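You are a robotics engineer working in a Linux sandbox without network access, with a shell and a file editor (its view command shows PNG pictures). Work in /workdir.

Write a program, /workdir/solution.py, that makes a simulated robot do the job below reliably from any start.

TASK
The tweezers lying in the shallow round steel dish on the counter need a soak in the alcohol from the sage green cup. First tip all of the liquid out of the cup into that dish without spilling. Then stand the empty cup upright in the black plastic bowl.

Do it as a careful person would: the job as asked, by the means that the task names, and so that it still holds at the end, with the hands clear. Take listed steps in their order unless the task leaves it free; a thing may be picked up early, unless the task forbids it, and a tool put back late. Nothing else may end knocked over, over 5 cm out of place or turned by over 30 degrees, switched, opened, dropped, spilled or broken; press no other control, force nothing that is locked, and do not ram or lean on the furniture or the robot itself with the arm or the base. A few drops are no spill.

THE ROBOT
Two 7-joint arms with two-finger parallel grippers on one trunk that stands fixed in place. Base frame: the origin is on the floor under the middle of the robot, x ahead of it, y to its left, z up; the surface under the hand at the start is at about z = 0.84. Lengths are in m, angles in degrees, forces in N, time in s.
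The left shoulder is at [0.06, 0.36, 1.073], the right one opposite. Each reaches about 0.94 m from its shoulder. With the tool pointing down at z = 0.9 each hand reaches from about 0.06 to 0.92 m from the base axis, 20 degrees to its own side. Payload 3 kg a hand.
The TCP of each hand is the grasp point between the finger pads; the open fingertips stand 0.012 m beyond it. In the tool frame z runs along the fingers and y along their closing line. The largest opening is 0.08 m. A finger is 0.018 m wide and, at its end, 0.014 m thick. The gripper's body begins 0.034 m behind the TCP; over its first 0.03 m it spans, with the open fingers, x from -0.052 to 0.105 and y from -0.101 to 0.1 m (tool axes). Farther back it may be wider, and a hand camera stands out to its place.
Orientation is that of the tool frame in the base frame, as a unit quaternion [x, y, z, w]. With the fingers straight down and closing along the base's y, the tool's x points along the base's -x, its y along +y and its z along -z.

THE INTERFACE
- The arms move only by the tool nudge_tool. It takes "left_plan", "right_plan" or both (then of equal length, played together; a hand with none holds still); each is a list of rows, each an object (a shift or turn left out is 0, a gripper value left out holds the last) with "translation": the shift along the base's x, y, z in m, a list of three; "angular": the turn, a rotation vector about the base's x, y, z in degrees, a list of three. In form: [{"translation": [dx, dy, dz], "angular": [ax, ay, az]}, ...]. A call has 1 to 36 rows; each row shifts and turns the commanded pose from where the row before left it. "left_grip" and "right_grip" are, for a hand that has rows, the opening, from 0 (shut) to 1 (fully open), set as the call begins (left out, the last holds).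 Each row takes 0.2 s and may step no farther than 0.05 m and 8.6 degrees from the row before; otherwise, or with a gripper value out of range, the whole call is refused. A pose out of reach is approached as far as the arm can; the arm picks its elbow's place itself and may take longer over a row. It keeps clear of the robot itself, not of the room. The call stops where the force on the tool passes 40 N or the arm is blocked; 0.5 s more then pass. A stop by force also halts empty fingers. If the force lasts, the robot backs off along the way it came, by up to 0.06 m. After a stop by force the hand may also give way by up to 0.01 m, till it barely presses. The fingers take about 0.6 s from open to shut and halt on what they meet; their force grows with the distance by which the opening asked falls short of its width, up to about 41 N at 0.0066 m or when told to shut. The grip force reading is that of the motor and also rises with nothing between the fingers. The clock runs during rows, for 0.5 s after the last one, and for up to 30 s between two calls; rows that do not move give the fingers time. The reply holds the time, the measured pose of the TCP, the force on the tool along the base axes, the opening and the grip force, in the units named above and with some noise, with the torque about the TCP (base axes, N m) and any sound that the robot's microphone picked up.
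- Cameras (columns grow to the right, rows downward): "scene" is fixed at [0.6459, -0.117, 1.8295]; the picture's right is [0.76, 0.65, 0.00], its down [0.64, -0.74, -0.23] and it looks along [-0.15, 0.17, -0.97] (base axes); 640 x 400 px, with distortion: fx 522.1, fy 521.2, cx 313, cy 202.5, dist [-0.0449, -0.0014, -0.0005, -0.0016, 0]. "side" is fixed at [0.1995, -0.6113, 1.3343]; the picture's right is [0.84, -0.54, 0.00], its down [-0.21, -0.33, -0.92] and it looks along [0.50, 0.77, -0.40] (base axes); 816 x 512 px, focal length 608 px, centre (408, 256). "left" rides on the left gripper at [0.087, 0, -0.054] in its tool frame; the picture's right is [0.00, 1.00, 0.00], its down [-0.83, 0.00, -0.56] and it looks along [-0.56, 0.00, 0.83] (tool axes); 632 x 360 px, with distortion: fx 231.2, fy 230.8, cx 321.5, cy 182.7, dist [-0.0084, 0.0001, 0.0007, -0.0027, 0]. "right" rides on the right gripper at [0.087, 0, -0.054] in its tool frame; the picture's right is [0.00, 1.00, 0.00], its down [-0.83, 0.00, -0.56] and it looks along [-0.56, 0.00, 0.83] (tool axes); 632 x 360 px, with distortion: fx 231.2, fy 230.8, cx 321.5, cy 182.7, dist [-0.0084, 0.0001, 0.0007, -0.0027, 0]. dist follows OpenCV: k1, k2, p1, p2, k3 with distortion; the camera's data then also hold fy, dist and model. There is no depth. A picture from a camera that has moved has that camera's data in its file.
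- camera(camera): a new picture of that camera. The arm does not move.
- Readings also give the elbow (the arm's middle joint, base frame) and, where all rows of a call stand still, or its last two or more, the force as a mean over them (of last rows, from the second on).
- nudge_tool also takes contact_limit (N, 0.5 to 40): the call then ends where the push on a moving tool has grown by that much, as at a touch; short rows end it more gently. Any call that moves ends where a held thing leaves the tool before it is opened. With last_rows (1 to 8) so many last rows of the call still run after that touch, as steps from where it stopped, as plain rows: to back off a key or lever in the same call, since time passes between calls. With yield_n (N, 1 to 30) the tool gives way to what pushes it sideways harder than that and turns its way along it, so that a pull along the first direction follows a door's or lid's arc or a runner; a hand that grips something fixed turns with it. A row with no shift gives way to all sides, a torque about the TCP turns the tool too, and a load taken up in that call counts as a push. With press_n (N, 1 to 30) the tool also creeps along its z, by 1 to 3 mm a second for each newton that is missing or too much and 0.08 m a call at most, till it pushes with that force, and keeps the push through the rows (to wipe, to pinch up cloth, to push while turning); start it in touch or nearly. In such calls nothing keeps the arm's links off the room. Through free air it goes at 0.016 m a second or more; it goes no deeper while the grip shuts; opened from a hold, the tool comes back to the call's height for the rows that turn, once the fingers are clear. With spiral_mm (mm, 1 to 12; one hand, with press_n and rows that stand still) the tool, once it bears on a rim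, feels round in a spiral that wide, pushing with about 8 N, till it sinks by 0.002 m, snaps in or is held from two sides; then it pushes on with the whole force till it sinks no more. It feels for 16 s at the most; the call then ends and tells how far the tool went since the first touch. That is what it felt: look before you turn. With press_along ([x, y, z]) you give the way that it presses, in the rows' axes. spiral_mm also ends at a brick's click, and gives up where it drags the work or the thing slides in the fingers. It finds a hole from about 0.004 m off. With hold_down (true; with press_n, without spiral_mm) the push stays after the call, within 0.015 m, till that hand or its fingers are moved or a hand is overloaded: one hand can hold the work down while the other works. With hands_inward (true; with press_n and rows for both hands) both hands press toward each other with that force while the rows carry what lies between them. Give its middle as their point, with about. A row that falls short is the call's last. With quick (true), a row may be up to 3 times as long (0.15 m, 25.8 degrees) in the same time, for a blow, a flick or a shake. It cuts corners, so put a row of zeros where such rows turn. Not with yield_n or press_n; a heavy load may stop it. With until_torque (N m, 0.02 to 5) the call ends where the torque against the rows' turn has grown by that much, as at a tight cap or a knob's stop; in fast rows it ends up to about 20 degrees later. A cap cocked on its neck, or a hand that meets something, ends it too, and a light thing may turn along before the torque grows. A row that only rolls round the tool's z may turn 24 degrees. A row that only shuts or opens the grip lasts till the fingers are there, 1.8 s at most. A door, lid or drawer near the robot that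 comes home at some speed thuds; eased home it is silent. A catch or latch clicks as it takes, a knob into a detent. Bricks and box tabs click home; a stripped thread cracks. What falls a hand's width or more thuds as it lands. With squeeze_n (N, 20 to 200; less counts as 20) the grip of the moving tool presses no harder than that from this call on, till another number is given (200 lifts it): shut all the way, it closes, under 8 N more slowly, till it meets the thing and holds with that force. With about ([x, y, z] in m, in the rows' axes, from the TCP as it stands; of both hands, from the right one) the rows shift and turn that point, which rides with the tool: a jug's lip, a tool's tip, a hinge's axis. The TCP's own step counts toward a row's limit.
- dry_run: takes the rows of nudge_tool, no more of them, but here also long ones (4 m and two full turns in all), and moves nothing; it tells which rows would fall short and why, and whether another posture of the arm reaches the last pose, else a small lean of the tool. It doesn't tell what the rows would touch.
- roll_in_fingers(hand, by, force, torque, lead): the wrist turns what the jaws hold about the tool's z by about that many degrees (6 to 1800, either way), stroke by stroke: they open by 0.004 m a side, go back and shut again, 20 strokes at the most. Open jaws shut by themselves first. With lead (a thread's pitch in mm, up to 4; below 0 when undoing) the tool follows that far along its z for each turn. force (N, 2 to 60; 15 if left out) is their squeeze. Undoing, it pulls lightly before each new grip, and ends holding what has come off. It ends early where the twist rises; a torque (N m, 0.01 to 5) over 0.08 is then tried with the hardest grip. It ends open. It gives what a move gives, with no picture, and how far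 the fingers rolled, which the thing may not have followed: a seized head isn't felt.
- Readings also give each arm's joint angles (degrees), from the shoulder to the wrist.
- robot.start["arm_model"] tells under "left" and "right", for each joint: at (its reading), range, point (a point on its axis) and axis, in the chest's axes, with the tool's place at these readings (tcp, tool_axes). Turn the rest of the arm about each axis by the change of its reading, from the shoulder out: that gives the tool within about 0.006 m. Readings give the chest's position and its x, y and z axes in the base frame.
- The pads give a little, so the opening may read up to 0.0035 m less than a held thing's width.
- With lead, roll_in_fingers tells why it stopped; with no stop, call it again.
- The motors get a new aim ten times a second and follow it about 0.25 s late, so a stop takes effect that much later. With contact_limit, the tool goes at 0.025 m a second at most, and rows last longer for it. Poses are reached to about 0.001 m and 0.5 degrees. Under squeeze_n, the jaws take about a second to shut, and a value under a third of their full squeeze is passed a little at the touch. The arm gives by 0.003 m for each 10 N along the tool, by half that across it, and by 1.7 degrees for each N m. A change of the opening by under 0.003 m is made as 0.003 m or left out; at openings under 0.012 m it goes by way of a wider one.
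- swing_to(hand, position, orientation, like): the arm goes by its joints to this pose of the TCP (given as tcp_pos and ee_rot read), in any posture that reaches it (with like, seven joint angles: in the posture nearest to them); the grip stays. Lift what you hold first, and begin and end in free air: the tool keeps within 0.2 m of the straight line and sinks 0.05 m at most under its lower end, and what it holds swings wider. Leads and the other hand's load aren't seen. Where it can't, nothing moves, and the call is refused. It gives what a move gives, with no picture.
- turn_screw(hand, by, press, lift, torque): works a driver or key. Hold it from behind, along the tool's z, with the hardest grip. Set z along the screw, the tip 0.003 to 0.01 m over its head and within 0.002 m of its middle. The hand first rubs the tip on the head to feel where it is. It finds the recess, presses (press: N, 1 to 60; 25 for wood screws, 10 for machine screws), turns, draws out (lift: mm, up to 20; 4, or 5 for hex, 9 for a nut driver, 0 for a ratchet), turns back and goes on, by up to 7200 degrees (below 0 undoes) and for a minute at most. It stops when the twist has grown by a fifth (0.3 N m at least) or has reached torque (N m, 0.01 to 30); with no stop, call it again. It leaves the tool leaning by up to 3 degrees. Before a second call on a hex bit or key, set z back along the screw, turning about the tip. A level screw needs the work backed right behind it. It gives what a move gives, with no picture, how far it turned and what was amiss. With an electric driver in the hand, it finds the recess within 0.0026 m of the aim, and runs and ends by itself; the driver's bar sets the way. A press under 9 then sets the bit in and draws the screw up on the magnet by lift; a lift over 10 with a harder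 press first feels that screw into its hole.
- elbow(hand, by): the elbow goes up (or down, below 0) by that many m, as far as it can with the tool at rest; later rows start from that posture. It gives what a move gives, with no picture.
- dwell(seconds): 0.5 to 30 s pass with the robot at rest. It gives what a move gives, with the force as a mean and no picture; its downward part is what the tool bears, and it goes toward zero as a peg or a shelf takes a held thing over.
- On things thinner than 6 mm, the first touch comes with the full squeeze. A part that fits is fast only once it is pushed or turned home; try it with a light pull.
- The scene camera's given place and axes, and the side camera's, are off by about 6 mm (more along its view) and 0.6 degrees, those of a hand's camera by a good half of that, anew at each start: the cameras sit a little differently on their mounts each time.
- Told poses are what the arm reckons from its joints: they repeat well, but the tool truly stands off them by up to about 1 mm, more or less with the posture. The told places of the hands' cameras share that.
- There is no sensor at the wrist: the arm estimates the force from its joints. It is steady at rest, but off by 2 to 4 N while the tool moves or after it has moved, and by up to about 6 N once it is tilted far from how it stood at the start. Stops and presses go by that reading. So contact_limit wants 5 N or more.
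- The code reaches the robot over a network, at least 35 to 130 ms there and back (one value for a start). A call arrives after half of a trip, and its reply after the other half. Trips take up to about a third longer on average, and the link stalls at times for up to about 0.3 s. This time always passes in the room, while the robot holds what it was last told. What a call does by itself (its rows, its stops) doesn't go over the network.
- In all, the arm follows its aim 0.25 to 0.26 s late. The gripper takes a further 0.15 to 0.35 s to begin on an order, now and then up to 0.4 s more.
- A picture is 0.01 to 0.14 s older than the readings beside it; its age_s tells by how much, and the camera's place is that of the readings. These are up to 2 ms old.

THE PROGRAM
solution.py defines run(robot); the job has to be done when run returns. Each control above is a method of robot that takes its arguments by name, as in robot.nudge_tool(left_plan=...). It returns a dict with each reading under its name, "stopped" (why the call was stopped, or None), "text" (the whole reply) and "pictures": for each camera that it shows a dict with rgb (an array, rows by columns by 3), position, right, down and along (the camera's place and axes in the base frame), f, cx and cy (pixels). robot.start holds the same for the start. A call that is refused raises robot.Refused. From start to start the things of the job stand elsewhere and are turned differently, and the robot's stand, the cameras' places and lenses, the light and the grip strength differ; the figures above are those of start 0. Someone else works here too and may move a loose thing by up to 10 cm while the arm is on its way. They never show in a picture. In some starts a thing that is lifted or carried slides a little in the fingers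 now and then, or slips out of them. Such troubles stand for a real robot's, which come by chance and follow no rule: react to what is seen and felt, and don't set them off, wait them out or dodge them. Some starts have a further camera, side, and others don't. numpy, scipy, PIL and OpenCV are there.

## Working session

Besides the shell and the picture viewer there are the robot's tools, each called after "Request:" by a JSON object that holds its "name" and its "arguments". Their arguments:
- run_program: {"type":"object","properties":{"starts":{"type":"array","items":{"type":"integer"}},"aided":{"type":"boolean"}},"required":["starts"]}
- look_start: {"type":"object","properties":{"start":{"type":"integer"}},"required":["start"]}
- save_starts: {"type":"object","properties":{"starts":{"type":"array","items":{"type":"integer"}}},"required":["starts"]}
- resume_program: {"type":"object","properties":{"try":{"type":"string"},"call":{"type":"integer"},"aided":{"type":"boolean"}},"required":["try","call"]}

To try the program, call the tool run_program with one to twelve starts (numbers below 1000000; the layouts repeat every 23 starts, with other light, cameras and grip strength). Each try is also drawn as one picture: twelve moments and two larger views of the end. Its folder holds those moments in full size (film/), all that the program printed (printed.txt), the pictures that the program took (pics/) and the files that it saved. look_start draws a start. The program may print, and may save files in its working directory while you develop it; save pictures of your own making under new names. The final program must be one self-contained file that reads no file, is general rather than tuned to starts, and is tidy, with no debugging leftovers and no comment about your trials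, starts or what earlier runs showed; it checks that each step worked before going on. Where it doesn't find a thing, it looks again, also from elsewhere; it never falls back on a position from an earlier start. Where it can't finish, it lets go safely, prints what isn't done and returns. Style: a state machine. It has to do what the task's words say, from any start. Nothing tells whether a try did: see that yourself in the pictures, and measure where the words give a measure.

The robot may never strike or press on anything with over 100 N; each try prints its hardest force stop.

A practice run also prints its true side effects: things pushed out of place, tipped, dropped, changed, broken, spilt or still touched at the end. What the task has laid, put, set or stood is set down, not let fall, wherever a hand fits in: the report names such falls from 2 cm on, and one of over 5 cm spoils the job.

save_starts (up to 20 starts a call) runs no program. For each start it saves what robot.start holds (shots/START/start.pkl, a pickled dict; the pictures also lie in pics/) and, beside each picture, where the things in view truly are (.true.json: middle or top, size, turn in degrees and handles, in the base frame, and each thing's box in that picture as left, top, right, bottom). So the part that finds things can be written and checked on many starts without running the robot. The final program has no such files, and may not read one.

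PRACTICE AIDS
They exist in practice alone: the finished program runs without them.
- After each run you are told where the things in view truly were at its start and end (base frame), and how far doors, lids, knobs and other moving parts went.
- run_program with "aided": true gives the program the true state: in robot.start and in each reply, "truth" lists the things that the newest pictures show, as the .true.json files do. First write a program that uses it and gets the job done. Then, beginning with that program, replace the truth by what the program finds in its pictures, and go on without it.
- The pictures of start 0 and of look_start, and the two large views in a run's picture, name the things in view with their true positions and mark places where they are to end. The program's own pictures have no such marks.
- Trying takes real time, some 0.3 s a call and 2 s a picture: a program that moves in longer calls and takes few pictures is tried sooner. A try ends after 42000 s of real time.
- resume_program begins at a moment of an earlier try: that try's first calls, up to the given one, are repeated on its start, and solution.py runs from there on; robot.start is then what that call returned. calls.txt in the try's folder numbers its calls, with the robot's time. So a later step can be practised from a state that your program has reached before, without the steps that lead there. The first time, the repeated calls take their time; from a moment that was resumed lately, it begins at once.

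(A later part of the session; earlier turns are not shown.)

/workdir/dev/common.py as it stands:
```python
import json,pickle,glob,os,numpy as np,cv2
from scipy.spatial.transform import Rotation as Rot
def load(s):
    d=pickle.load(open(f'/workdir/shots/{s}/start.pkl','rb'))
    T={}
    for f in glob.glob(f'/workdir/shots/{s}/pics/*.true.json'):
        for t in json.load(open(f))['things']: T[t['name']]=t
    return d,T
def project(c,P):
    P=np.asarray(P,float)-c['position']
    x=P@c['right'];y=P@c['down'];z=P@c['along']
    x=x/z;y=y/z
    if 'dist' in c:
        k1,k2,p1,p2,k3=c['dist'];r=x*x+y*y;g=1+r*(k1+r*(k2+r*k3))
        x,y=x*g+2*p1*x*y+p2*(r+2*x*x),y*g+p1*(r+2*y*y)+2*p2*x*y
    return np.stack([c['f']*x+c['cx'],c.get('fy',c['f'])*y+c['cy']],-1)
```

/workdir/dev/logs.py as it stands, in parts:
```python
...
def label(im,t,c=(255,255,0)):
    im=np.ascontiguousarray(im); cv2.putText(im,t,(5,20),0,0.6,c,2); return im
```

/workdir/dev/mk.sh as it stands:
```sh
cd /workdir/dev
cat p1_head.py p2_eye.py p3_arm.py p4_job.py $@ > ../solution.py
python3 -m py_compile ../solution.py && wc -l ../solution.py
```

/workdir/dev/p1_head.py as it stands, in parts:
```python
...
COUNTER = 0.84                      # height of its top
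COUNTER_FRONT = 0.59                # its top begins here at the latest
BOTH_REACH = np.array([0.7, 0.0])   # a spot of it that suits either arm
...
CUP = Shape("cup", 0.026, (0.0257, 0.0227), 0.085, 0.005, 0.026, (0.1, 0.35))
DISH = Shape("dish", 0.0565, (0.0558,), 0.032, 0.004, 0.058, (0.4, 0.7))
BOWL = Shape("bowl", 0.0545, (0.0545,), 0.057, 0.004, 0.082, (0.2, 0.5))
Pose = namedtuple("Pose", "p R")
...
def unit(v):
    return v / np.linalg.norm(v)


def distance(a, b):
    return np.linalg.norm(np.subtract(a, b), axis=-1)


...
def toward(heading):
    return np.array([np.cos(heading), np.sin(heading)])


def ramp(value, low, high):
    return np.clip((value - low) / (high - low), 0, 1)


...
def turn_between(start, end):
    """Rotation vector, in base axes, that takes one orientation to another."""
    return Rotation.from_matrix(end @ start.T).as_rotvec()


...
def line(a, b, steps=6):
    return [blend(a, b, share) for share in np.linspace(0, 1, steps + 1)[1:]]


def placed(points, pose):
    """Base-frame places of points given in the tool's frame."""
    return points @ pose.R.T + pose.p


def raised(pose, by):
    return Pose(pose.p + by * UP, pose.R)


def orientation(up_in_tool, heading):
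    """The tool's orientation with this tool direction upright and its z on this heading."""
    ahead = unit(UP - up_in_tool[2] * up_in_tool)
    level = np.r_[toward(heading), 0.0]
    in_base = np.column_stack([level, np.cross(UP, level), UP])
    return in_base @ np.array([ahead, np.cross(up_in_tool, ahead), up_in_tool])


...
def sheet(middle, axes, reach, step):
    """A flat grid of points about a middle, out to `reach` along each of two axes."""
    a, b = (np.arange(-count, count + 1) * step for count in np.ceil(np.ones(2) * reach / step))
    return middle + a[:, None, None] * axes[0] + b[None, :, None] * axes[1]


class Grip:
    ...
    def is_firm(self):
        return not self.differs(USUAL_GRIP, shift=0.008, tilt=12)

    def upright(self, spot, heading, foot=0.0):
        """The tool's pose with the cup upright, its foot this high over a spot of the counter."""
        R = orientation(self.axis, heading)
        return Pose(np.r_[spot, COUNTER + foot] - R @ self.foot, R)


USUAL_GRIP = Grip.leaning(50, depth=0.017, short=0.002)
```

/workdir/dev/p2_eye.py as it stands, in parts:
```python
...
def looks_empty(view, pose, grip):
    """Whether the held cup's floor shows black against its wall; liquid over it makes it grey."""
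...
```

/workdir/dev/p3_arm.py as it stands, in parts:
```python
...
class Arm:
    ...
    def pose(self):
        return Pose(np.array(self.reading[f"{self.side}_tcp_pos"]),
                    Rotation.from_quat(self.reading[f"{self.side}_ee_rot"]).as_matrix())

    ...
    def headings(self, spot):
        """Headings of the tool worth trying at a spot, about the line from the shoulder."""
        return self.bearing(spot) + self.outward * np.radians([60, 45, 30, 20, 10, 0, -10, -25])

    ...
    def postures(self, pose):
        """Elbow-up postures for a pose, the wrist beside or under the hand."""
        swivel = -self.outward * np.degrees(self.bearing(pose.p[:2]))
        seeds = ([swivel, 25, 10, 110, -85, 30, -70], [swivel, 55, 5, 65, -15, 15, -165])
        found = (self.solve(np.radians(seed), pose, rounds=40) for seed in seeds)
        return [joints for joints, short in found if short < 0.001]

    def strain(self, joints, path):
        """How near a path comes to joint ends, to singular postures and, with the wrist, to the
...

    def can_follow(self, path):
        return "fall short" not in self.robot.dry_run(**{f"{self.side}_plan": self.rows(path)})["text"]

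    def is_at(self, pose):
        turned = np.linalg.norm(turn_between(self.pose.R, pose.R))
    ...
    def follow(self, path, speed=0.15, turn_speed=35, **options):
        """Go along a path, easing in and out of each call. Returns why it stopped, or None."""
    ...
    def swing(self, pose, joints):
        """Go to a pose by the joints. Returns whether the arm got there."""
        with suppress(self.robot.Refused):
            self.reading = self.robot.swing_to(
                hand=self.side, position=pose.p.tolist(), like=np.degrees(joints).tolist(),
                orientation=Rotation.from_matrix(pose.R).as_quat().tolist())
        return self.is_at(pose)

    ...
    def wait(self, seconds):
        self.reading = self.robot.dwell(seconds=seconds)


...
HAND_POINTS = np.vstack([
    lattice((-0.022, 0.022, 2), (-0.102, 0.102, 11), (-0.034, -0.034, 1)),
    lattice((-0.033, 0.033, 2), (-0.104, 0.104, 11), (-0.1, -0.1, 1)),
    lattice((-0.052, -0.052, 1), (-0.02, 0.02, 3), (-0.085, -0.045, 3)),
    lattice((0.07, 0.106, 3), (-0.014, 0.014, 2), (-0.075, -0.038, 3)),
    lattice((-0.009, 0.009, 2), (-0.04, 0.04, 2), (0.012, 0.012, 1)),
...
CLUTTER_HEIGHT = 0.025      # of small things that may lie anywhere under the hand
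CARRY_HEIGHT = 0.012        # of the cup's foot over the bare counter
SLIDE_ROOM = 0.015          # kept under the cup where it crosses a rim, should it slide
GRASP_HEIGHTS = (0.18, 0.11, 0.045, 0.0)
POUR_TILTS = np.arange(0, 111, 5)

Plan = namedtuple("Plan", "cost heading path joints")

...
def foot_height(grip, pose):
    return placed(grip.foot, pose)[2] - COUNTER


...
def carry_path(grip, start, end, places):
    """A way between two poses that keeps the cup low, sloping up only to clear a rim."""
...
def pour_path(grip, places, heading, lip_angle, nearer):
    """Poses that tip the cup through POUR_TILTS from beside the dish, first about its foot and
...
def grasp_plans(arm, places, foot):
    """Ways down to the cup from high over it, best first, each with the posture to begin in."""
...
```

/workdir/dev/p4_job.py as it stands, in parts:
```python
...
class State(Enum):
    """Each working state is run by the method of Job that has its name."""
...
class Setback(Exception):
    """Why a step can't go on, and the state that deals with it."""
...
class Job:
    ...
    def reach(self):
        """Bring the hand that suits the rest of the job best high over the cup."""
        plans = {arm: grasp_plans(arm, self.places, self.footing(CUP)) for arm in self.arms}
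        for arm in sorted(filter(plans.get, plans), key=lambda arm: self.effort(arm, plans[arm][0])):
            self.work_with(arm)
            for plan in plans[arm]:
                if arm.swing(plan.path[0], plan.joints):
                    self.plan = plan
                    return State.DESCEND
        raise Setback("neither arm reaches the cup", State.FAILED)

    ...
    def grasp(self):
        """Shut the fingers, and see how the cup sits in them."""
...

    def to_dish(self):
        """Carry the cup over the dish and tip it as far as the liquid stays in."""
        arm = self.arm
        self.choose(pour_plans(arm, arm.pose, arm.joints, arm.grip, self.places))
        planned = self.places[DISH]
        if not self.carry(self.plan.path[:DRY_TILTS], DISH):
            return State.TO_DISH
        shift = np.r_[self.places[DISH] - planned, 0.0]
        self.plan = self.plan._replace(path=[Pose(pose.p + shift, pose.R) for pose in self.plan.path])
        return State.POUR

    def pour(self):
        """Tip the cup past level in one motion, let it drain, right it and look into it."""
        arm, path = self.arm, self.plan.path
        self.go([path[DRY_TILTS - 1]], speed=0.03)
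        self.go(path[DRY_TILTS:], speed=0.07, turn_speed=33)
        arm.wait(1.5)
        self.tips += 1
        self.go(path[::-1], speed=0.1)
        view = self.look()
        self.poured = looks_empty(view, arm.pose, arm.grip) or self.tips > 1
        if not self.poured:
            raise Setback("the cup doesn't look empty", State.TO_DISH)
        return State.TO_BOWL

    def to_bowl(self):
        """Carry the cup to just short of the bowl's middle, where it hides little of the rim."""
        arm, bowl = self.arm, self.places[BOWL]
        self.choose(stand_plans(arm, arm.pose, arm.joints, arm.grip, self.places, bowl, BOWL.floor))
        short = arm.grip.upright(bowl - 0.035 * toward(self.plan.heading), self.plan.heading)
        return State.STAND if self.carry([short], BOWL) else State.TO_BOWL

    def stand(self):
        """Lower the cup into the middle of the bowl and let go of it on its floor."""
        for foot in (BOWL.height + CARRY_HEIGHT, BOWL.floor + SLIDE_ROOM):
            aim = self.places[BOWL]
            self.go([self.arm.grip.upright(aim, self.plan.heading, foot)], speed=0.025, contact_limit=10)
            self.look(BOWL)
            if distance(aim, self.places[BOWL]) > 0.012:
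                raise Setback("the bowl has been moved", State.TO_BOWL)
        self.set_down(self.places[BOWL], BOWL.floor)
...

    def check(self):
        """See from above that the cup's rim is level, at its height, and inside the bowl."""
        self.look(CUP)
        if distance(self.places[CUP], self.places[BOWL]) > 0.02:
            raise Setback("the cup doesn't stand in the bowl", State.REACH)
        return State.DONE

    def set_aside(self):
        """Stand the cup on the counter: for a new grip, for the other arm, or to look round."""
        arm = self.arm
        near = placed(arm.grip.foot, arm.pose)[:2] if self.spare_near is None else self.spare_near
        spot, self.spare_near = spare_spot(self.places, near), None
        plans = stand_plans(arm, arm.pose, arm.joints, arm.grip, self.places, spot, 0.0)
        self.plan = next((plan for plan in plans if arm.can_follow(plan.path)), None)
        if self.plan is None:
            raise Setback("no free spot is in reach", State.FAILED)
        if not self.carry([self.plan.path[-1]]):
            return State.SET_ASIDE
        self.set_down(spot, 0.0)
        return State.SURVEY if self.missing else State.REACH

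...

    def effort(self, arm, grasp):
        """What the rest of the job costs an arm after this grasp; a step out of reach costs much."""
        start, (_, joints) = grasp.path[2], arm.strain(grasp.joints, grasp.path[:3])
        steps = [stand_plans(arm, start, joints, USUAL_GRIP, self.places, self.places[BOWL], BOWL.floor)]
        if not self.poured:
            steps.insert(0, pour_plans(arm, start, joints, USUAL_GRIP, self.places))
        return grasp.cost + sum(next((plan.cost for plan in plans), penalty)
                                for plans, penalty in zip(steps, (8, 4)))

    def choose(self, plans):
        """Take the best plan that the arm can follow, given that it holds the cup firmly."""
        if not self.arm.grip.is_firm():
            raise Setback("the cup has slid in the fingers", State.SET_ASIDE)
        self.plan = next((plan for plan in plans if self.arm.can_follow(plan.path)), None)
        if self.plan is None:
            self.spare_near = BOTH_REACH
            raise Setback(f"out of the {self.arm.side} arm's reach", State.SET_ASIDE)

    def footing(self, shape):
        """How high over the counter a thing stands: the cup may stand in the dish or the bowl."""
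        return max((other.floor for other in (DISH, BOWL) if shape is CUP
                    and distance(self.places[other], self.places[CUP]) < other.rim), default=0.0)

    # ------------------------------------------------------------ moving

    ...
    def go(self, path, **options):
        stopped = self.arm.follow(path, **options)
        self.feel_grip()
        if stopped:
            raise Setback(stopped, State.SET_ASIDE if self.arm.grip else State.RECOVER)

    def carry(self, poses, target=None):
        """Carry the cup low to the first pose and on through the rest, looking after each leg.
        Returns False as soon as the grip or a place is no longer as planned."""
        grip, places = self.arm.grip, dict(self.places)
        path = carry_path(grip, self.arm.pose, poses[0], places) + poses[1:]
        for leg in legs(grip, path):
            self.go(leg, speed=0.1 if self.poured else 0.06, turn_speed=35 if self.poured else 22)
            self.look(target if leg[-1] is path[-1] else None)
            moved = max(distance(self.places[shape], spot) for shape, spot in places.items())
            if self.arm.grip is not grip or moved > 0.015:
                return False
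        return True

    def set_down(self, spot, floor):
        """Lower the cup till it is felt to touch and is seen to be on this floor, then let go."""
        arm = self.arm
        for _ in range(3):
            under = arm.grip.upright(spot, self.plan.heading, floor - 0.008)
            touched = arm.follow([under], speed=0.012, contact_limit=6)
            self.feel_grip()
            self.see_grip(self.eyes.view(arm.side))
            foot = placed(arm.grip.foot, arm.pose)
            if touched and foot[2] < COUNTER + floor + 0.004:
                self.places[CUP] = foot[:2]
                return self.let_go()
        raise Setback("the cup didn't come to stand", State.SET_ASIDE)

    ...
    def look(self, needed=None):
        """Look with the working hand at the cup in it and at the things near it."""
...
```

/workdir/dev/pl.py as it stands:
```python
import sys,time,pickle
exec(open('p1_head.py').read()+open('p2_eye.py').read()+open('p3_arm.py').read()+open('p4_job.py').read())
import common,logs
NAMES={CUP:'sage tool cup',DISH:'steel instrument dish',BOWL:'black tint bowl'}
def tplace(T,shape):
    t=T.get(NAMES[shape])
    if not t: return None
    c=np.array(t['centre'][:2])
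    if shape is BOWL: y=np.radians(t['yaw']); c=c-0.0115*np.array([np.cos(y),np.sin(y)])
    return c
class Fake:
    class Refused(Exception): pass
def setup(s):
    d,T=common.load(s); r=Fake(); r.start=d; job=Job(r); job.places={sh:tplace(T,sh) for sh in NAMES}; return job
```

View /workdir/dev/a.png

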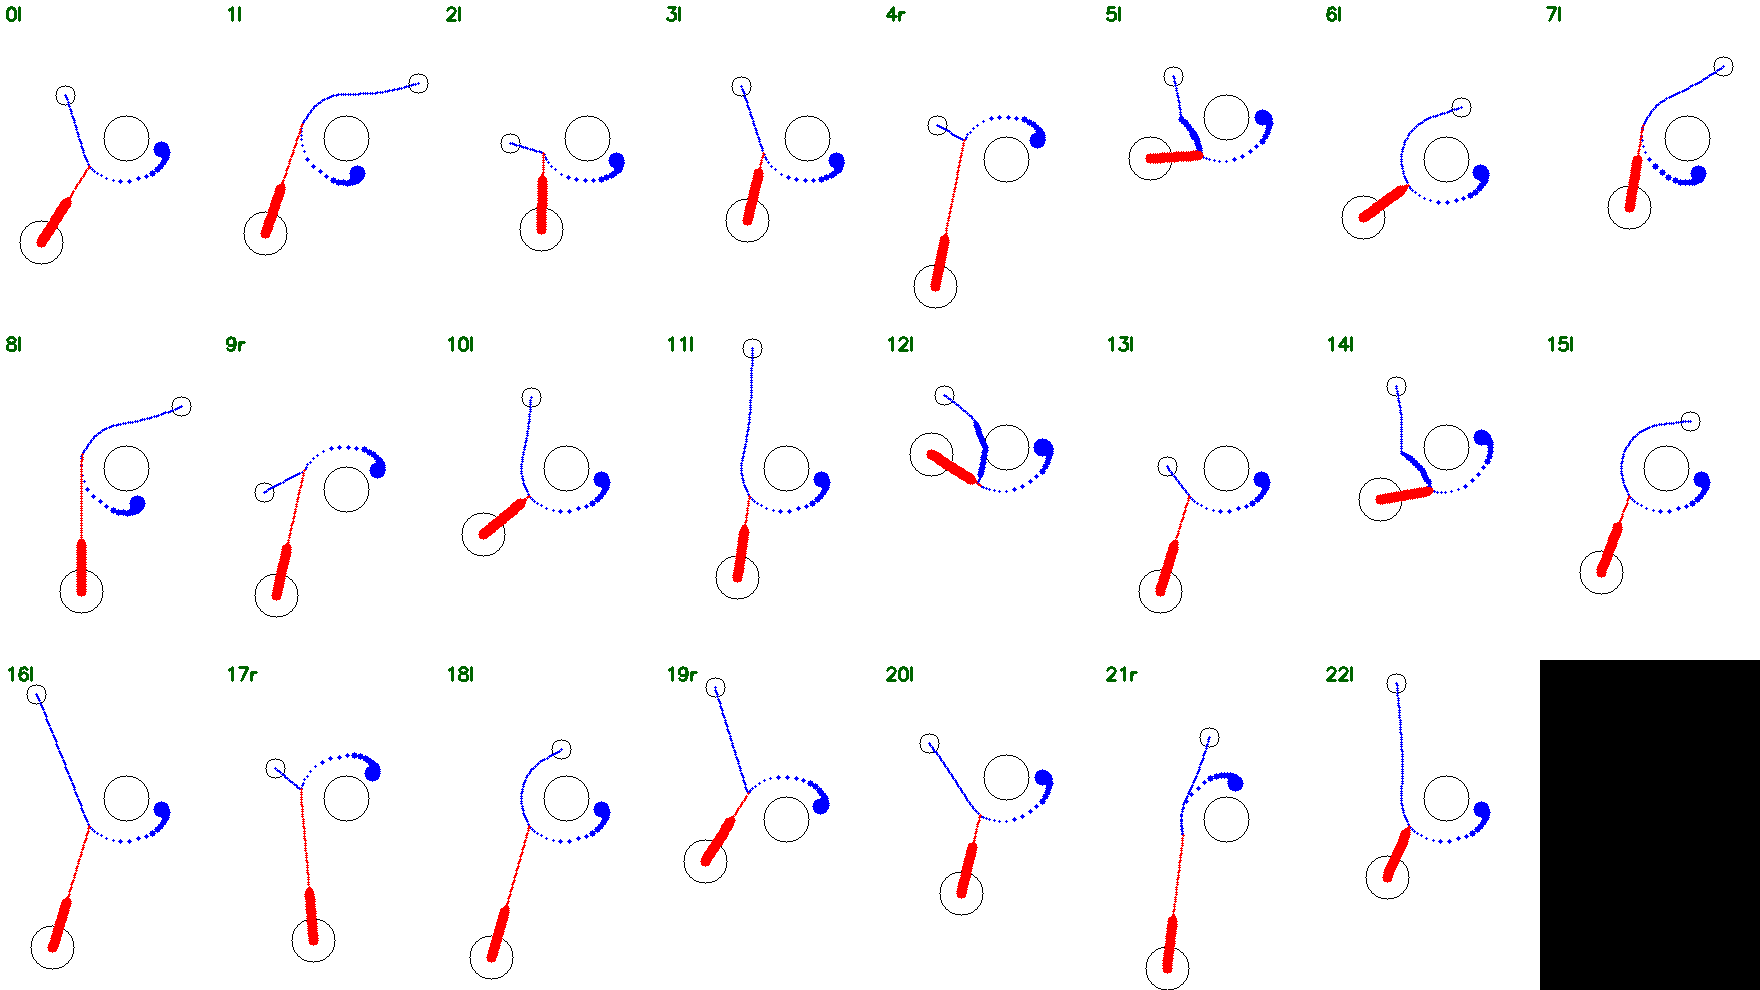

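```bash
cd /workdir/dev && cat > t3.py <<'E'
exec(open('pl.py').read())
for s in (5,12,14):
    j=setup(s); P=j.places; G=USUAL_GRIP
    b=common.load(s)[1]['black tint bowl']; print('layout',s,'bowl yaw',b['yaw'])
    for arm in j.arms:
        g=grasp_plans(arm,P,0)[0]; _,q=arm.strain(g.joints,g.path); print(arm.side,'grasp',round(g.cost,2),np.degrees(q).round())
        for side in(1,-1):
          o=[]
          for h in np.radians(np.arange(-80,81,20)):
            tip,ht=pour_path(G,P,h,side*np.radians(30),0); way=carry_path(G,g.path[-1],tip[0],P)
            c=arm.strain(q,way[5::5]+tip[::2])[0]
            if np.isfinite(c): o.append('%d: s%.1f h%d l%d/%d'%(np.degrees(h).round(),c,ht*1000,1000*max(foot_height(G,p) for p in way),1000*max(placed(G.points,p)[:,2].min()-COUNTER for p in tip[:11])))
          print('  ',side,' | '.join(o))
E
python3 t3.py
```

```text
layout 5 bowl yaw -63.0
left grasp 0.02 [   9.   22.    7.  121. -108.   26.  -51.]
   1 -20: s1.6 h25 l78/78 | 0: s0.3 h25 l78/78 | 20: s0.1 h25 l78/78 | 40: s0.4 h25 l54/23
   -1 40: s1.2 h25 l78/78 | 60: s3.4 h25 l78/78
right grasp 0.04 [ 43.  52.   5.  72. -71.  41. -81.]
   1 
   -1 40: s1.0 h25 l78/78 | 60: s0.5 h25 l78/78
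layout 12 bowl yaw -58.0
left grasp 0.02 [   6.   18.    8.  126. -111.   27.  -48.]
   1 -20: s1.6 h28 l78/78 | 0: s0.3 h25 l78/78 | 20: s0.1 h26 l54/23 | 40: s0.4 h26 l54/23
   -1 40: s1.8 h36 l78/78 | 60: s3.4 h40 l78/78
right grasp 0.04 [ 46.  53.   5.  71. -71.  41. -82.]
   1 
   -1 40: s1.0 h36 l78/78 | 60: s0.5 h40 l78/78
layout 14 bowl yaw 105.0
left grasp 0.03 [   4.   21.    7.  121. -109.   26.  -50.]
   1 -20: s1.6 h26 l68/75 | 0: s0.3 h25 l78/78 | 20: s0.1 h25 l78/78 | 40: s0.4 h25 l54/44
   -1 40: s1.1 h25 l68/68 | 60: s3.2 h25 l78/78
right grasp 0.1 [  60.   60.  -25.   72.  -21.    6. -128.]
   1 
   -1 40: s0.8 h25 l68/68 | 60: s0.5 h25 l78/78
```

```bash
cd /workdir/dev && python3 - <<'E'
s=open('p3_arm.py').read()
def rep(a,b):
    global s
    assert s.count(a)==1,(s.count(a),a)
    s=s.replace(a,b)
rep('''    def can_follow(self, path):
        return "fall short" not in self.robot.dry_run(**{f"{self.side}_plan": self.rows(path)})["text"]
''','''    def can_follow(self, path):
        rows = self.rows(path[::-1 - len(path) // self.MAX_ROWS][::-1])
        return "fall short" not in self.robot.dry_run(**{f"{self.side}_plan": rows})["text"]
''')
a=s.index('Plan = namedtuple(')
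s=s[:a]+'''Grasp = namedtuple("Grasp", "cost heading path posture")
Carry = namedtuple("Carry", "cost heading way finish")


def clearance(points, places, elsewhere):
    """Least height of points over the dish and the bowl, and over this height elsewhere."""
    ground = np.full(len(points), elsewhere)
    for shape in (DISH, BOWL):
        away = distance(points[:, :2], places[shape]) - shape.extent
        ground = np.maximum(ground, np.interp(away, [0.006, 0.02], [shape.height, elsewhere]))
    return (points[:, 2] - COUNTER - ground).min()


def foot_height(grip, pose):
    return placed(grip.foot, pose)[2] - COUNTER


def skimming(grip, pose, places):
    """The pose at the height at which the hand and the cup just clear everything."""
    cup = placed(grip.points, pose)
    slid = cup - SLIDE_ROOM * pose.R @ grip.axis
    room = min(clearance(placed(HAND_POINTS, pose), places, CLUTTER_HEIGHT) - 0.01,
               clearance(np.vstack([cup, slid]), places, -SLIDE_ROOM) - 0.007,
               cup[:, 2].min() - COUNTER - CARRY_HEIGHT)
    return raised(pose, -room)


def evenly(spots):
    """Spots about 6 mm apart along the line through the given ones."""
    gone = np.r_[0, np.cumsum(distance(spots[1:], spots[:-1]))]
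    marks = np.linspace(0, gone[-1], 3 + int(gone[-1] / 0.006))
    return np.column_stack([np.interp(marks, gone, values) for values in spots.T])


def pulled_taut(corners, places):
    """A line pulled taut round the dish and the bowl; it comes no nearer to them than its ends."""
    spots = evenly(np.array(corners))
    for _ in range(150):
        spots[1:-1] = (spots[:-2] + spots[2:]) / 2
        for shape in (DISH, BOWL):
            away = distance(spots, places[shape]) + 1e-6
            berth = min(shape.extent + CUP.rim + 0.022, away[0], away[-1])
            spots = places[shape] + (spots - places[shape]) * np.maximum(1, berth / away)[:, None]
    return evenly(spots)


def low_ways(grip, start, end, places):
    """Ways between two poses that keep the cup low and slope up only to clear a rim: the
    direct one, and one round the dish's side that faces away from the bowl."""
    first, last = (placed(grip.foot, pose)[:2] for pose in (start, end))
    beyond = places[DISH] + 0.11 * unit(places[DISH] - places[BOWL])
    for corners in ([first, last], [first, beyond, last]):
        spots = pulled_taut(corners, places)
        turns = [pose.R for pose in [start] + line(start, end, len(spots) - 1)]
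        way = [skimming(grip, Pose(np.r_[spot, COUNTER] - R @ grip.foot, R), places)
               for spot, R in zip(spots, turns)]
        heights = np.array([pose.p[2] for pose in way])
        sloped = (heights - 4 * distance(spots[:, None], spots)).max(1)
        yield [raised(pose, lift) for pose, lift in zip(way, sloped - heights)]


def legs(grip, way):
    """The way in short pieces, cut only where the cup is low, and always before it rises."""
    low = [foot_height(grip, pose) < CARRY_HEIGHT + 0.003 for pose in way]
    begin = 0
    for end in range(1, len(way)):
        if low[end - 1] and (not low[end] or distance(way[begin].p, way[end].p) > 0.09):
            yield way[begin:end]
            begin = end
    yield way[begin:]


def pour_path(grip, places, heading, lip_angle, nearer):
    """Poses that tip the cup through POUR_TILTS from beside the dish: its foot stays low until
    the lip is over the dish's middle, and from then on it turns about the lip."""
    spoke = grip.spoke(lip_angle)
    lip = grip.rim + CUP.rim * spoke
    path = []
    for tilt in POUR_TILTS:
        sine, cosine = np.sin(np.radians(tilt)), np.cos(np.radians(tilt))
        R = orientation(cosine * grip.axis - sine * spoke, heading)
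        flow = R @ (sine * grip.axis + cosine * spoke)
        aim = places[DISH] - ramp(tilt, 20, 55) * nearer * toward(heading)
        short = max(0.017, DISH.extent + 0.025 - CUP.height * sine)
        path.append(skimming(grip, Pose(np.r_[aim, COUNTER] - short * flow - R @ lip, R), places))
    return path


def spare_spot(places, near):
    """The nearest spot of the counter at which the cup stands well clear of the dish and the bowl."""
    spots = sheet(near, np.eye(2), 0.2, 0.01).reshape(-1, 2)
    spots = spots[spots[:, 0] >= COUNTER_FRONT + CUP.rim]
    for shape in (DISH, BOWL):
        spots = spots[distance(spots, places[shape]) > shape.extent + CUP.rim + 0.02]
    return spots[distance(spots, near).argmin()]


# ---------------------------------------------------------------- plans

def ranked(plans):
    return sorted((plan for plan in plans if np.isfinite(plan.cost)), key=lambda plan: plan.cost)


def crowding(pose, places):
    """A cost that grows as the hand comes near the dish or the bowl."""
    return max(0.0, 0.012 - clearance(placed(HAND_POINTS, pose), places, 0.0)) / 0.008


def grasp_plans(arm, places, foot):
    """Ways down to the cup from high over it, best first."""
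    plans = []
    for heading in arm.headings(places[CUP]):
        path = [USUAL_GRIP.upright(places[CUP], heading, foot + height) for height in GRASP_HEIGHTS]
        for posture in arm.postures(path[0]):
            cost = arm.strain(posture, path)[0] + crowding(path[-1], places) + 0.08 * abs(heading)
            plans.append(Grasp(cost, heading, path, posture))
    return ranked(plans)


def carries(arm, start, joints, grip, places, heading, finish, cost):
    """The ways to a finishing move, with costs added for strain, height, length and turning."""
    for way in low_ways(grip, start, finish[0], places):
        lift = max(foot_height(grip, pose) for pose in way) - CARRY_HEIGHT
        toil = lift / 0.025 + len(way) / 120 + 0.1 * np.linalg.norm(turn_between(start.R, finish[0].R))
        yield Carry(cost + toil + arm.strain(joints, way[6::6] + finish[::2])[0], heading, way, finish)


def pour_plans(arm, start, joints, grip, places):
    """Ways to carry the cup to the dish and tip it, best first. The lip lies between one finger
    and the cup's front. It costs to pour from higher up or off the dish's middle."""
    plans = []
    for heading, (angle, nearer) in product(arm.headings(places[DISH]), POUR_STYLES):
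        path = pour_path(grip, places, heading, arm.outward * np.radians(angle), nearer)
        lowest = np.array([placed(grip.points, pose)[:, 2].min() for pose in path]) - COUNTER
        cost = lowest[POUR_TILTS <= 95].mean() / 0.015 + angle / 50 + nearer / 0.008
        plans += carries(arm, start, joints, grip, places, heading, path, cost)
    return ranked(plans)


def stand_plans(arm, start, joints, grip, places, spot, floor):
    """Ways to carry the cup upright to a spot and lower it there, best first."""
    plans = []
    for heading in arm.headings(spot):
        end = grip.upright(spot, heading, floor)
        plans += carries(arm, start, joints, grip, places, heading, [end], crowding(end, places))
    return ranked(plans)
'''
rep("POUR_TILTS = np.arange(0, 111, 5)\n","POUR_TILTS = np.arange(0, 111, 5)\nPOUR_STYLES = ((30, 0.0), (45, 0.0), (45, 0.01), (55, 0.025))   # the lip's angle, the aim's shift\n")
open('p3_arm.py','w').write(s)
E
cat > t2.py <<'E'
exec(open('pl.py').read())
ims=[]
for s in range(23):
    j=setup(s); t=time.time(); P=j.places; G=USUAL_GRIP
    ef={}
    for arm in j.arms:
        g=grasp_plans(arm,P,0)
        if not g: continue
        g=g[0]; _,q=arm.strain(g.posture,g.path); pp=pour_plans(arm,g.path[-1],q,G,P)
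        if not pp: continue
        pp=pp[0]; _,q=arm.strain(q,pp.way[::3]); st=stand_plans(arm,pp.way[-1],q,G,P,P[BOWL],0.004)
        if st: ef[arm]=(g.cost+pp.cost+st[0].cost,g,pp,st[0])
    arm=min(ef,key=lambda a:ef[a][0]); _,g,pp,st=ef[arm]; t1=time.time()-t
    print(s,arm.side[0],[float(round(v[0],1)) for v in ef.values()],'%.1fs'%t1,'g %.1f %d'%(g.cost,np.degrees(g.heading)),'p %.1f %d'%(pp.cost,np.degrees(pp.heading)),'st %.1f %d'%(st.cost,np.degrees(st.heading)),
      'lift %d'%(1000*max(foot_height(G,p) for p in pp.way)),'low',*[int(1000*(placed(G.points,p)[:,2].min()-COUNTER)) for p in pp.finish[::2]],'legs',len(list(legs(G,pp.way))))
    im=np.full((330,220,3),255,np.uint8); px=lambda p:(int((p[0]-.5)*420),int((.38-p[1])*420))
    for sh in P: cv2.circle(im,px(P[sh]),int(sh.rim*420),(0,0,0),1)
    for path,c in((pp.way,(0,0,255)),(pp.finish,(0,160,0)),(st.way,(255,0,0))):
        for p in path: f=placed(G.foot,p); cv2.circle(im,px(f),1+int(60*max(0,f[2]-COUNTER-0.012)),c,-1)
    ims.append(logs.label(im,str(s)+arm.side[0],(0,100,0)))
logs.sheet(ims,8,'a.png',w=180)
E
python3 t2.py
```

```text
0 l [7.0, 7.4] 4.5s g 0.0 10 p 2.6 7 st 4.5 14 lift 12 low 12 12 12 12 15 23 23 26 35 51 68 84 legs 2
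1 l [8.7] 3.1s g 1.2 -11 p 2.8 -47 st 4.7 -69 lift 12 low 12 12 12 12 15 23 23 26 35 51 68 84 legs 4
2 l [7.2, 9.6] 4.1s g 0.0 2 p 2.8 -11 st 4.5 -7 lift 12 low 12 12 12 12 15 23 23 26 35 51 68 84 legs 1
3 l [7.3, 8.7] 4.1s g 0.0 13 p 2.9 -11 st 4.4 -7 lift 12 low 12 12 12 12 15 23 23 26 35 51 68 84 legs 2
4 r [7.3, 7.2] 6.1s g 0.0 7 p 2.5 5 st 4.7 -24 lift 12 low 12 12 12 12 15 23 23 26 35 51 68 84 legs 1
5 r [8.2, 7.8] 4.4s g 0.0 -2 p 3.3 21 st 4.5 -12 lift 12 low 12 12 11 12 15 23 23 32 52 71 74 81 legs 1
6 l [7.3, 7.7] 4.2s g 0.0 3 p 2.9 4 st 4.3 2 lift 12 low 12 12 12 12 15 23 23 26 35 51 68 84 legs 3
7 l [7.5] 4.1s g 0.1 -8 p 2.9 -46 st 4.5 -46 lift 12 low 12 12 12 12 18 34 23 26 35 51 68 84 legs 3
8 l [7.6] 6.1s g 0.1 -10 p 2.8 -47 st 4.7 -53 lift 12 low 12 12 12 12 15 23 23 26 35 51 68 84 legs 3
9 l [7.0, 7.2] 10.1s g 0.0 -3 p 2.5 -5 st 4.5 -16 lift 12 low 12 12 12 12 15 23 23 26 35 51 68 84 legs 2
10 l [7.1, 7.5] 7.9s g 0.0 17 p 2.7 7 st 4.4 4 lift 12 low 12 12 12 12 15 23 23 26 35 51 68 84 legs 3
11 l [7.4] 3.4s g 0.0 27 p 2.9 7 st 4.5 -12 lift 12 low 12 12 12 12 15 23 23 26 35 51 68 84 legs 4
12 l [7.7, 11.0] 8.2s g 0.0 17 p 3.4 25 st 4.4 18 lift 12 low 12 12 12 12 15 23 23 26 35 55 75 94 legs 6
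13 l [7.0, 7.4] 5.2s g 0.0 2 p 2.5 7 st 4.5 0 lift 12 low 12 12 12 12 15 23 23 26 35 51 68 84 legs 1
14 r [9.2, 9.1] 6.1s g 0.1 24 p 4.5 11 st 4.5 -15 lift 12 low 12 12 11 12 15 23 23 32 52 71 74 81 legs 2
15 l [7.2] 2.8s g 0.0 6 p 2.7 7 st 4.4 1 lift 12 low 12 12 12 12 15 23 23 26 35 51 68 84 legs 4
16 l [7.6, 8.6] 6.9s g 0.0 23 p 2.8 7 st 4.7 -19 lift 12 low 12 12 12 12 15 23 23 26 35 51 68 84 legs 4
17 r [8.2, 7.6] 6.7s g 0.0 -4 p 2.7 18 st 4.8 -23 lift 12 low 12 12 12 12 15 23 23 26 35 51 68 84 legs 1
18 l [7.5, 8.4] 6.9s g 0.0 15 p 2.7 7 st 4.9 -30 lift 12 low 12 12 12 12 15 23 23 26 35 51 68 84 legs 3
19 r [8.7, 7.6] 9.3s g 0.2 49 p 3.0 -4 st 4.4 -19 lift 12 low 12 12 12 12 15 23 23 26 35 51 68 84 legs 3
20 l [7.1, 8.5] 5.9s g 0.0 12 p 2.6 10 st 4.5 4 lift 12 low 12 12 12 12 15 23 23 26 35 51 68 84 legs 3
21 r [7.8] 4.8s g 0.2 28 p 2.8 -4 st 4.8 -44 lift 12 low 12 12 12 12 15 23 23 26 35 51 68 84 legs 2
22 l [7.2, 8.3] 9.6s g 0.0 26 p 2.8 7 st 4.3 5 lift 12 low 12 12 14 12 15 23 23 26 35 51 68 84 legs 4
```

View /workdir/dev/a.png

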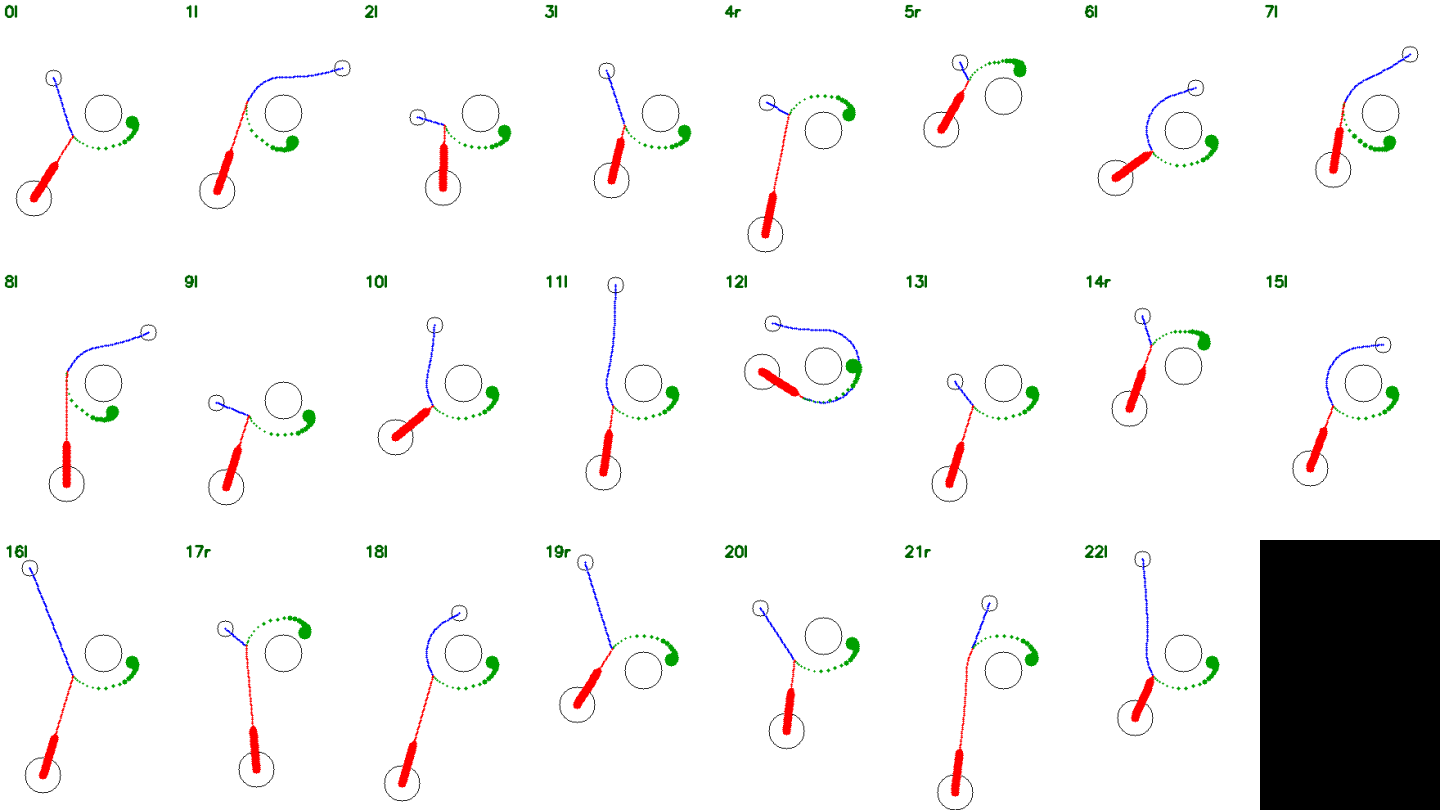

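```bash
cd /workdir/dev && python3 - <<'E'
def rep(a,b):
    global s
    assert s.count(a)==1,(s.count(a),a)
    s=s.replace(a,b)
s=open('p3_arm.py').read()
rep('''the
    direct one, and one round the dish's side that faces away from the bowl."""''','''the
    direct one and, if that has a hump, one round the dish's side that faces away from the bowl."""''')
rep('''zip(way, sloped - heights)]
''','''zip(way, sloped - heights)]
        if heights.max() < max(heights[0], heights[-1]) + 0.003:
            return
''')
rep("POUR_STYLES = ((30, 0.0), (45, 0.0), (45, 0.01), (55, 0.025)) ","POUR_STYLES = ((30, 0.0), (45, 0.01), (55, 0.025)) ")
open('p3_arm.py','w').write(s)
s=open('p4_job.py').read()
rep("arm.swing(plan.path[0], plan.joints)","arm.swing(plan.path[0], plan.posture)")
a=s.index('    def to_dish('); b=s.index('    def check(')
s=s[:a]+'''    def to_dish(self):
        """Carry the cup to the dish's side."""
        arm, planned = self.arm, self.places[DISH]
        self.choose(pour_plans, self.places)
        if not self.carry(DISH):
            return State.TO_DISH
        shift = np.r_[self.places[DISH] - planned, 0.0]
        self.plan = self.plan._replace(finish=[Pose(pose.p + shift, pose.R) for pose in self.plan.finish])
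        return State.POUR

    def pour(self):
        """Tip the cup past level in one motion, let it drain, right it and look into it."""
        arm, path = self.arm, self.plan.finish
        self.go(path[:1], speed=0.03)
        self.go(path[1:], speed=0.09, turn_speed=35)
        arm.wait(1.5)
        self.tips += 1
        self.go(path[::-1], speed=0.12, turn_speed=40)
        view = self.look()
        self.poured = looks_empty(view, arm.pose, arm.grip) or self.tips > 1
        if not self.poured:
            raise Setback("the cup doesn't look empty", State.TO_DISH)
        return State.TO_BOWL

    def to_bowl(self):
        """Carry the cup over the bowl's middle."""
        self.choose(stand_plans, self.places, self.places[BOWL], BOWL.floor)
        return State.STAND if self.carry(BOWL) else State.TO_BOWL

    def stand(self):
        """Lower the cup into the bowl, centre it there and let go of it on the bowl's floor."""
        aim = self.places[BOWL]
        self.go([self.arm.grip.upright(aim, self.plan.heading, BOWL.floor + SLIDE_ROOM)], speed=0.07)
        self.look(BOWL)
        if distance(aim, self.places[BOWL]) > 0.015:
            raise Setback("the bowl has been moved", State.TO_BOWL)
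        self.set_down(self.places[BOWL], BOWL.floor)
        return State.CHECK

'''+s[b:]
rep("        arm, planned = self.arm, self.places[DISH]\n","        planned = self.places[DISH]\n")
rep('''        plans = stand_plans(arm, arm.pose, arm.joints, arm.grip, self.places, spot, 0.0)
        self.plan = next((plan for plan in plans if arm.can_follow(plan.path)), None)
        if self.plan is None:
            raise Setback("no free spot is in reach", State.FAILED)
        if not self.carry([self.plan.path[-1]]):
''','''        if not self.adopt(stand_plans, self.places, spot, 0.0):
            raise Setback("no free spot is in reach", State.FAILED)
        if not self.carry():
''')
a=s.index('    def effort('); b=s.index('    def footing(')
s=s[:a]+'''    def effort(self, arm, grasp):
        """What the rest of the job costs an arm after this grasp; a step out of reach costs much."""
        state = (arm, grasp.path[-1], arm.strain(grasp.posture, grasp.path)[1], USUAL_GRIP, self.places)
        steps = [stand_plans(*state, self.places[BOWL], BOWL.floor)]
        if not self.poured:
            steps.insert(0, pour_plans(*state))
        return grasp.cost + sum(plans[0].cost if plans else penalty for plans, penalty in zip(steps, (20, 9)))

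    def adopt(self, planner, *goal):
        """Take the best of a planner's plans that the arm can follow. Returns whether there is one."""
        arm = self.arm
        plans = planner(arm, arm.pose, arm.joints, arm.grip, *goal)
        self.plan = next((plan for plan in plans if arm.can_follow(plan.way + plan.finish)), None)
        return self.plan is not None

    def choose(self, planner, *goal):
        """As `adopt`, for a step of the job: it needs a firm grip, and may need the other arm."""
        if not self.arm.grip.is_firm():
            raise Setback("the cup has slid in the fingers", State.SET_ASIDE)
        if not self.adopt(planner, *goal):
            self.spare_near = BOTH_REACH
            raise Setback(f"out of the {self.arm.side} arm's reach", State.SET_ASIDE)

'''+s[b:]
a=s.index('    def carry('); b=s.index('    def set_down(')
s=s[:a]+'''    def carry(self, target=None):
        """Carry the cup along the planned way, looking after each leg; after the last the target
        has to show. Returns False as soon as the grip or a place is no longer as planned."""
        grip, places, way = self.arm.grip, dict(self.places), self.plan.way
        for leg in legs(grip, way):
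            self.go(leg, speed=0.12 if self.poured else 0.06, turn_speed=35 if self.poured else 22)
            self.look(target if leg[-1] is way[-1] else None)
            moved = max(distance(self.places[shape], spot) for shape, spot in places.items())
            if self.arm.grip is not grip or moved > 0.015:
                return False
        return True

'''+s[b:]
open('p4_job.py','w').write(s)
E
cat >> t2.py <<'E'
E
cat > t4.py <<'E'
exec(open('pl.py').read())
j=setup(0); P=j.places
for ang,n in POUR_STYLES:
  path=pour_path(USUAL_GRIP,P,0.1,np.radians(ang),n)
  d=np.array([distance(a.p,b.p) for a,b in zip(path,path[1:])]); r=np.array([np.degrees(np.linalg.norm(turn_between(a.R,b.R))) for a,b in zip(path,path[1:])])
  print((d*1000).round(),r.round(1))
  for sp,ts,k in((0.07,33,7),(0.09,35,0),(0.1,45,0)):
    t=np.maximum(d/sp,r/ts)[k:]; clock=np.r_[0,np.cumsum(t)]; rows=2+int(1.5*clock[-1]/0.2); u=np.linspace(0,1,rows+1); tilt=np.interp(u*u*(3-2*u)*clock[-1],clock,POUR_TILTS[k:]); print(' ',rows,tilt.round().astype(int))
E
python3 t4.py
```

```text
[ 8.  8.  9. 10. 10. 11. 13. 13. 13. 12. 10.  8.  7.  5.  5.  3.  3.  5.
 10. 10. 10.  9.] [ 5.5  5.8  6.2  6.8  7.6  8.8 10.2 11.7 12.8 13.  12.2 10.8  9.3  8.
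  7.1  6.4  5.9  5.6  5.4  5.3  5.2  5.1]
  30 [ 35  35  36  36  38  39  40  42  44  46  48  50  52  55  58  61  64  68
  72  76  80  85  89  94  98 101 104 107 108 110 110]
  39 [  0   0   1   3   5   7  10  13  16  19  23  26  29  32  35  38  41  43
  46  48  51  54  57  60  63  67  70  75  79  83  88  92  96  99 102 105
 107 109 110 110]
  31 [  0   0   2   4   7  11  15  19  23  27  31  35  38  41  45  48  51  55
  59  63  67  72  78  83  88  94  98 102 106 108 109 110]
[ 9.  9. 10. 10.  9. 10. 10.  9.  9.  8.  5.  6.  5.  4.  6.  5.  5.  4.
  4.  4.  3.  4.] [6.  6.3 6.7 7.3 7.9 8.4 8.9 9.2 9.2 8.9 8.5 7.9 7.3 6.8 6.3 6.  5.7 5.5
 5.3 5.2 5.2 5.1]
  25 [ 35  35  36  37  39  41  43  46  49  52  55  59  63  67  72  77  82  87
  91  96 100 103 106 108 110 110]
  34 [  0   0   1   3   5   7  10  13  17  20  24  27  31  34  38  41  45  49
  53  57  61  66  70  75  80  85  89  94  98 101 104 107 108 110 110]
  27 [  0   1   2   4   7  11  15  20  24  28  33  37  42  46  51  56  62  68
  74  80  86  91  97 101 105 108 109 110]
[ 9. 10. 10. 10.  7.  7.  7.  8.  7.  7.  4.  4.  4.  6.  6.  5.  5.  4.
  4.  4.  3.  3.] [6.2 6.5 6.9 7.3 7.6 7.8 8.  7.9 7.8 7.5 7.2 6.8 6.4 6.1 5.9 5.7 5.5 5.3
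 5.2 5.2 5.1 5.1]
  23 [ 35  35  36  38  40  42  45  48  52  56  60  65  70  75  80  85  90  95
  99 103 106 108 109 110]
  32 [  0   0   1   3   5   7  10  13  17  20  24  28  32  36  40  44  49  53
  58  63  68  73  78  83  88  93  97 101 104 107 108 110 110]
  25 [  0   1   2   5   8  12  16  20  25  30  35  40  46  52  58  64  71  77
  84  90  95 100 104 107 109 110]
```

```bash
cd /workdir/dev && sed -i 's/self.go(path\[1:\], speed=0.09, turn_speed=35)/self.go(path[1:], speed=0.1, turn_speed=40)/; s/self.go(path\[::-1\], speed=0.12, turn_speed=40)/self.go(path[::-1], speed=0.12, turn_speed=45)/' p4_job.py && sh mk.sh tail_dev.py
```

```text
1058 ../solution.py
```

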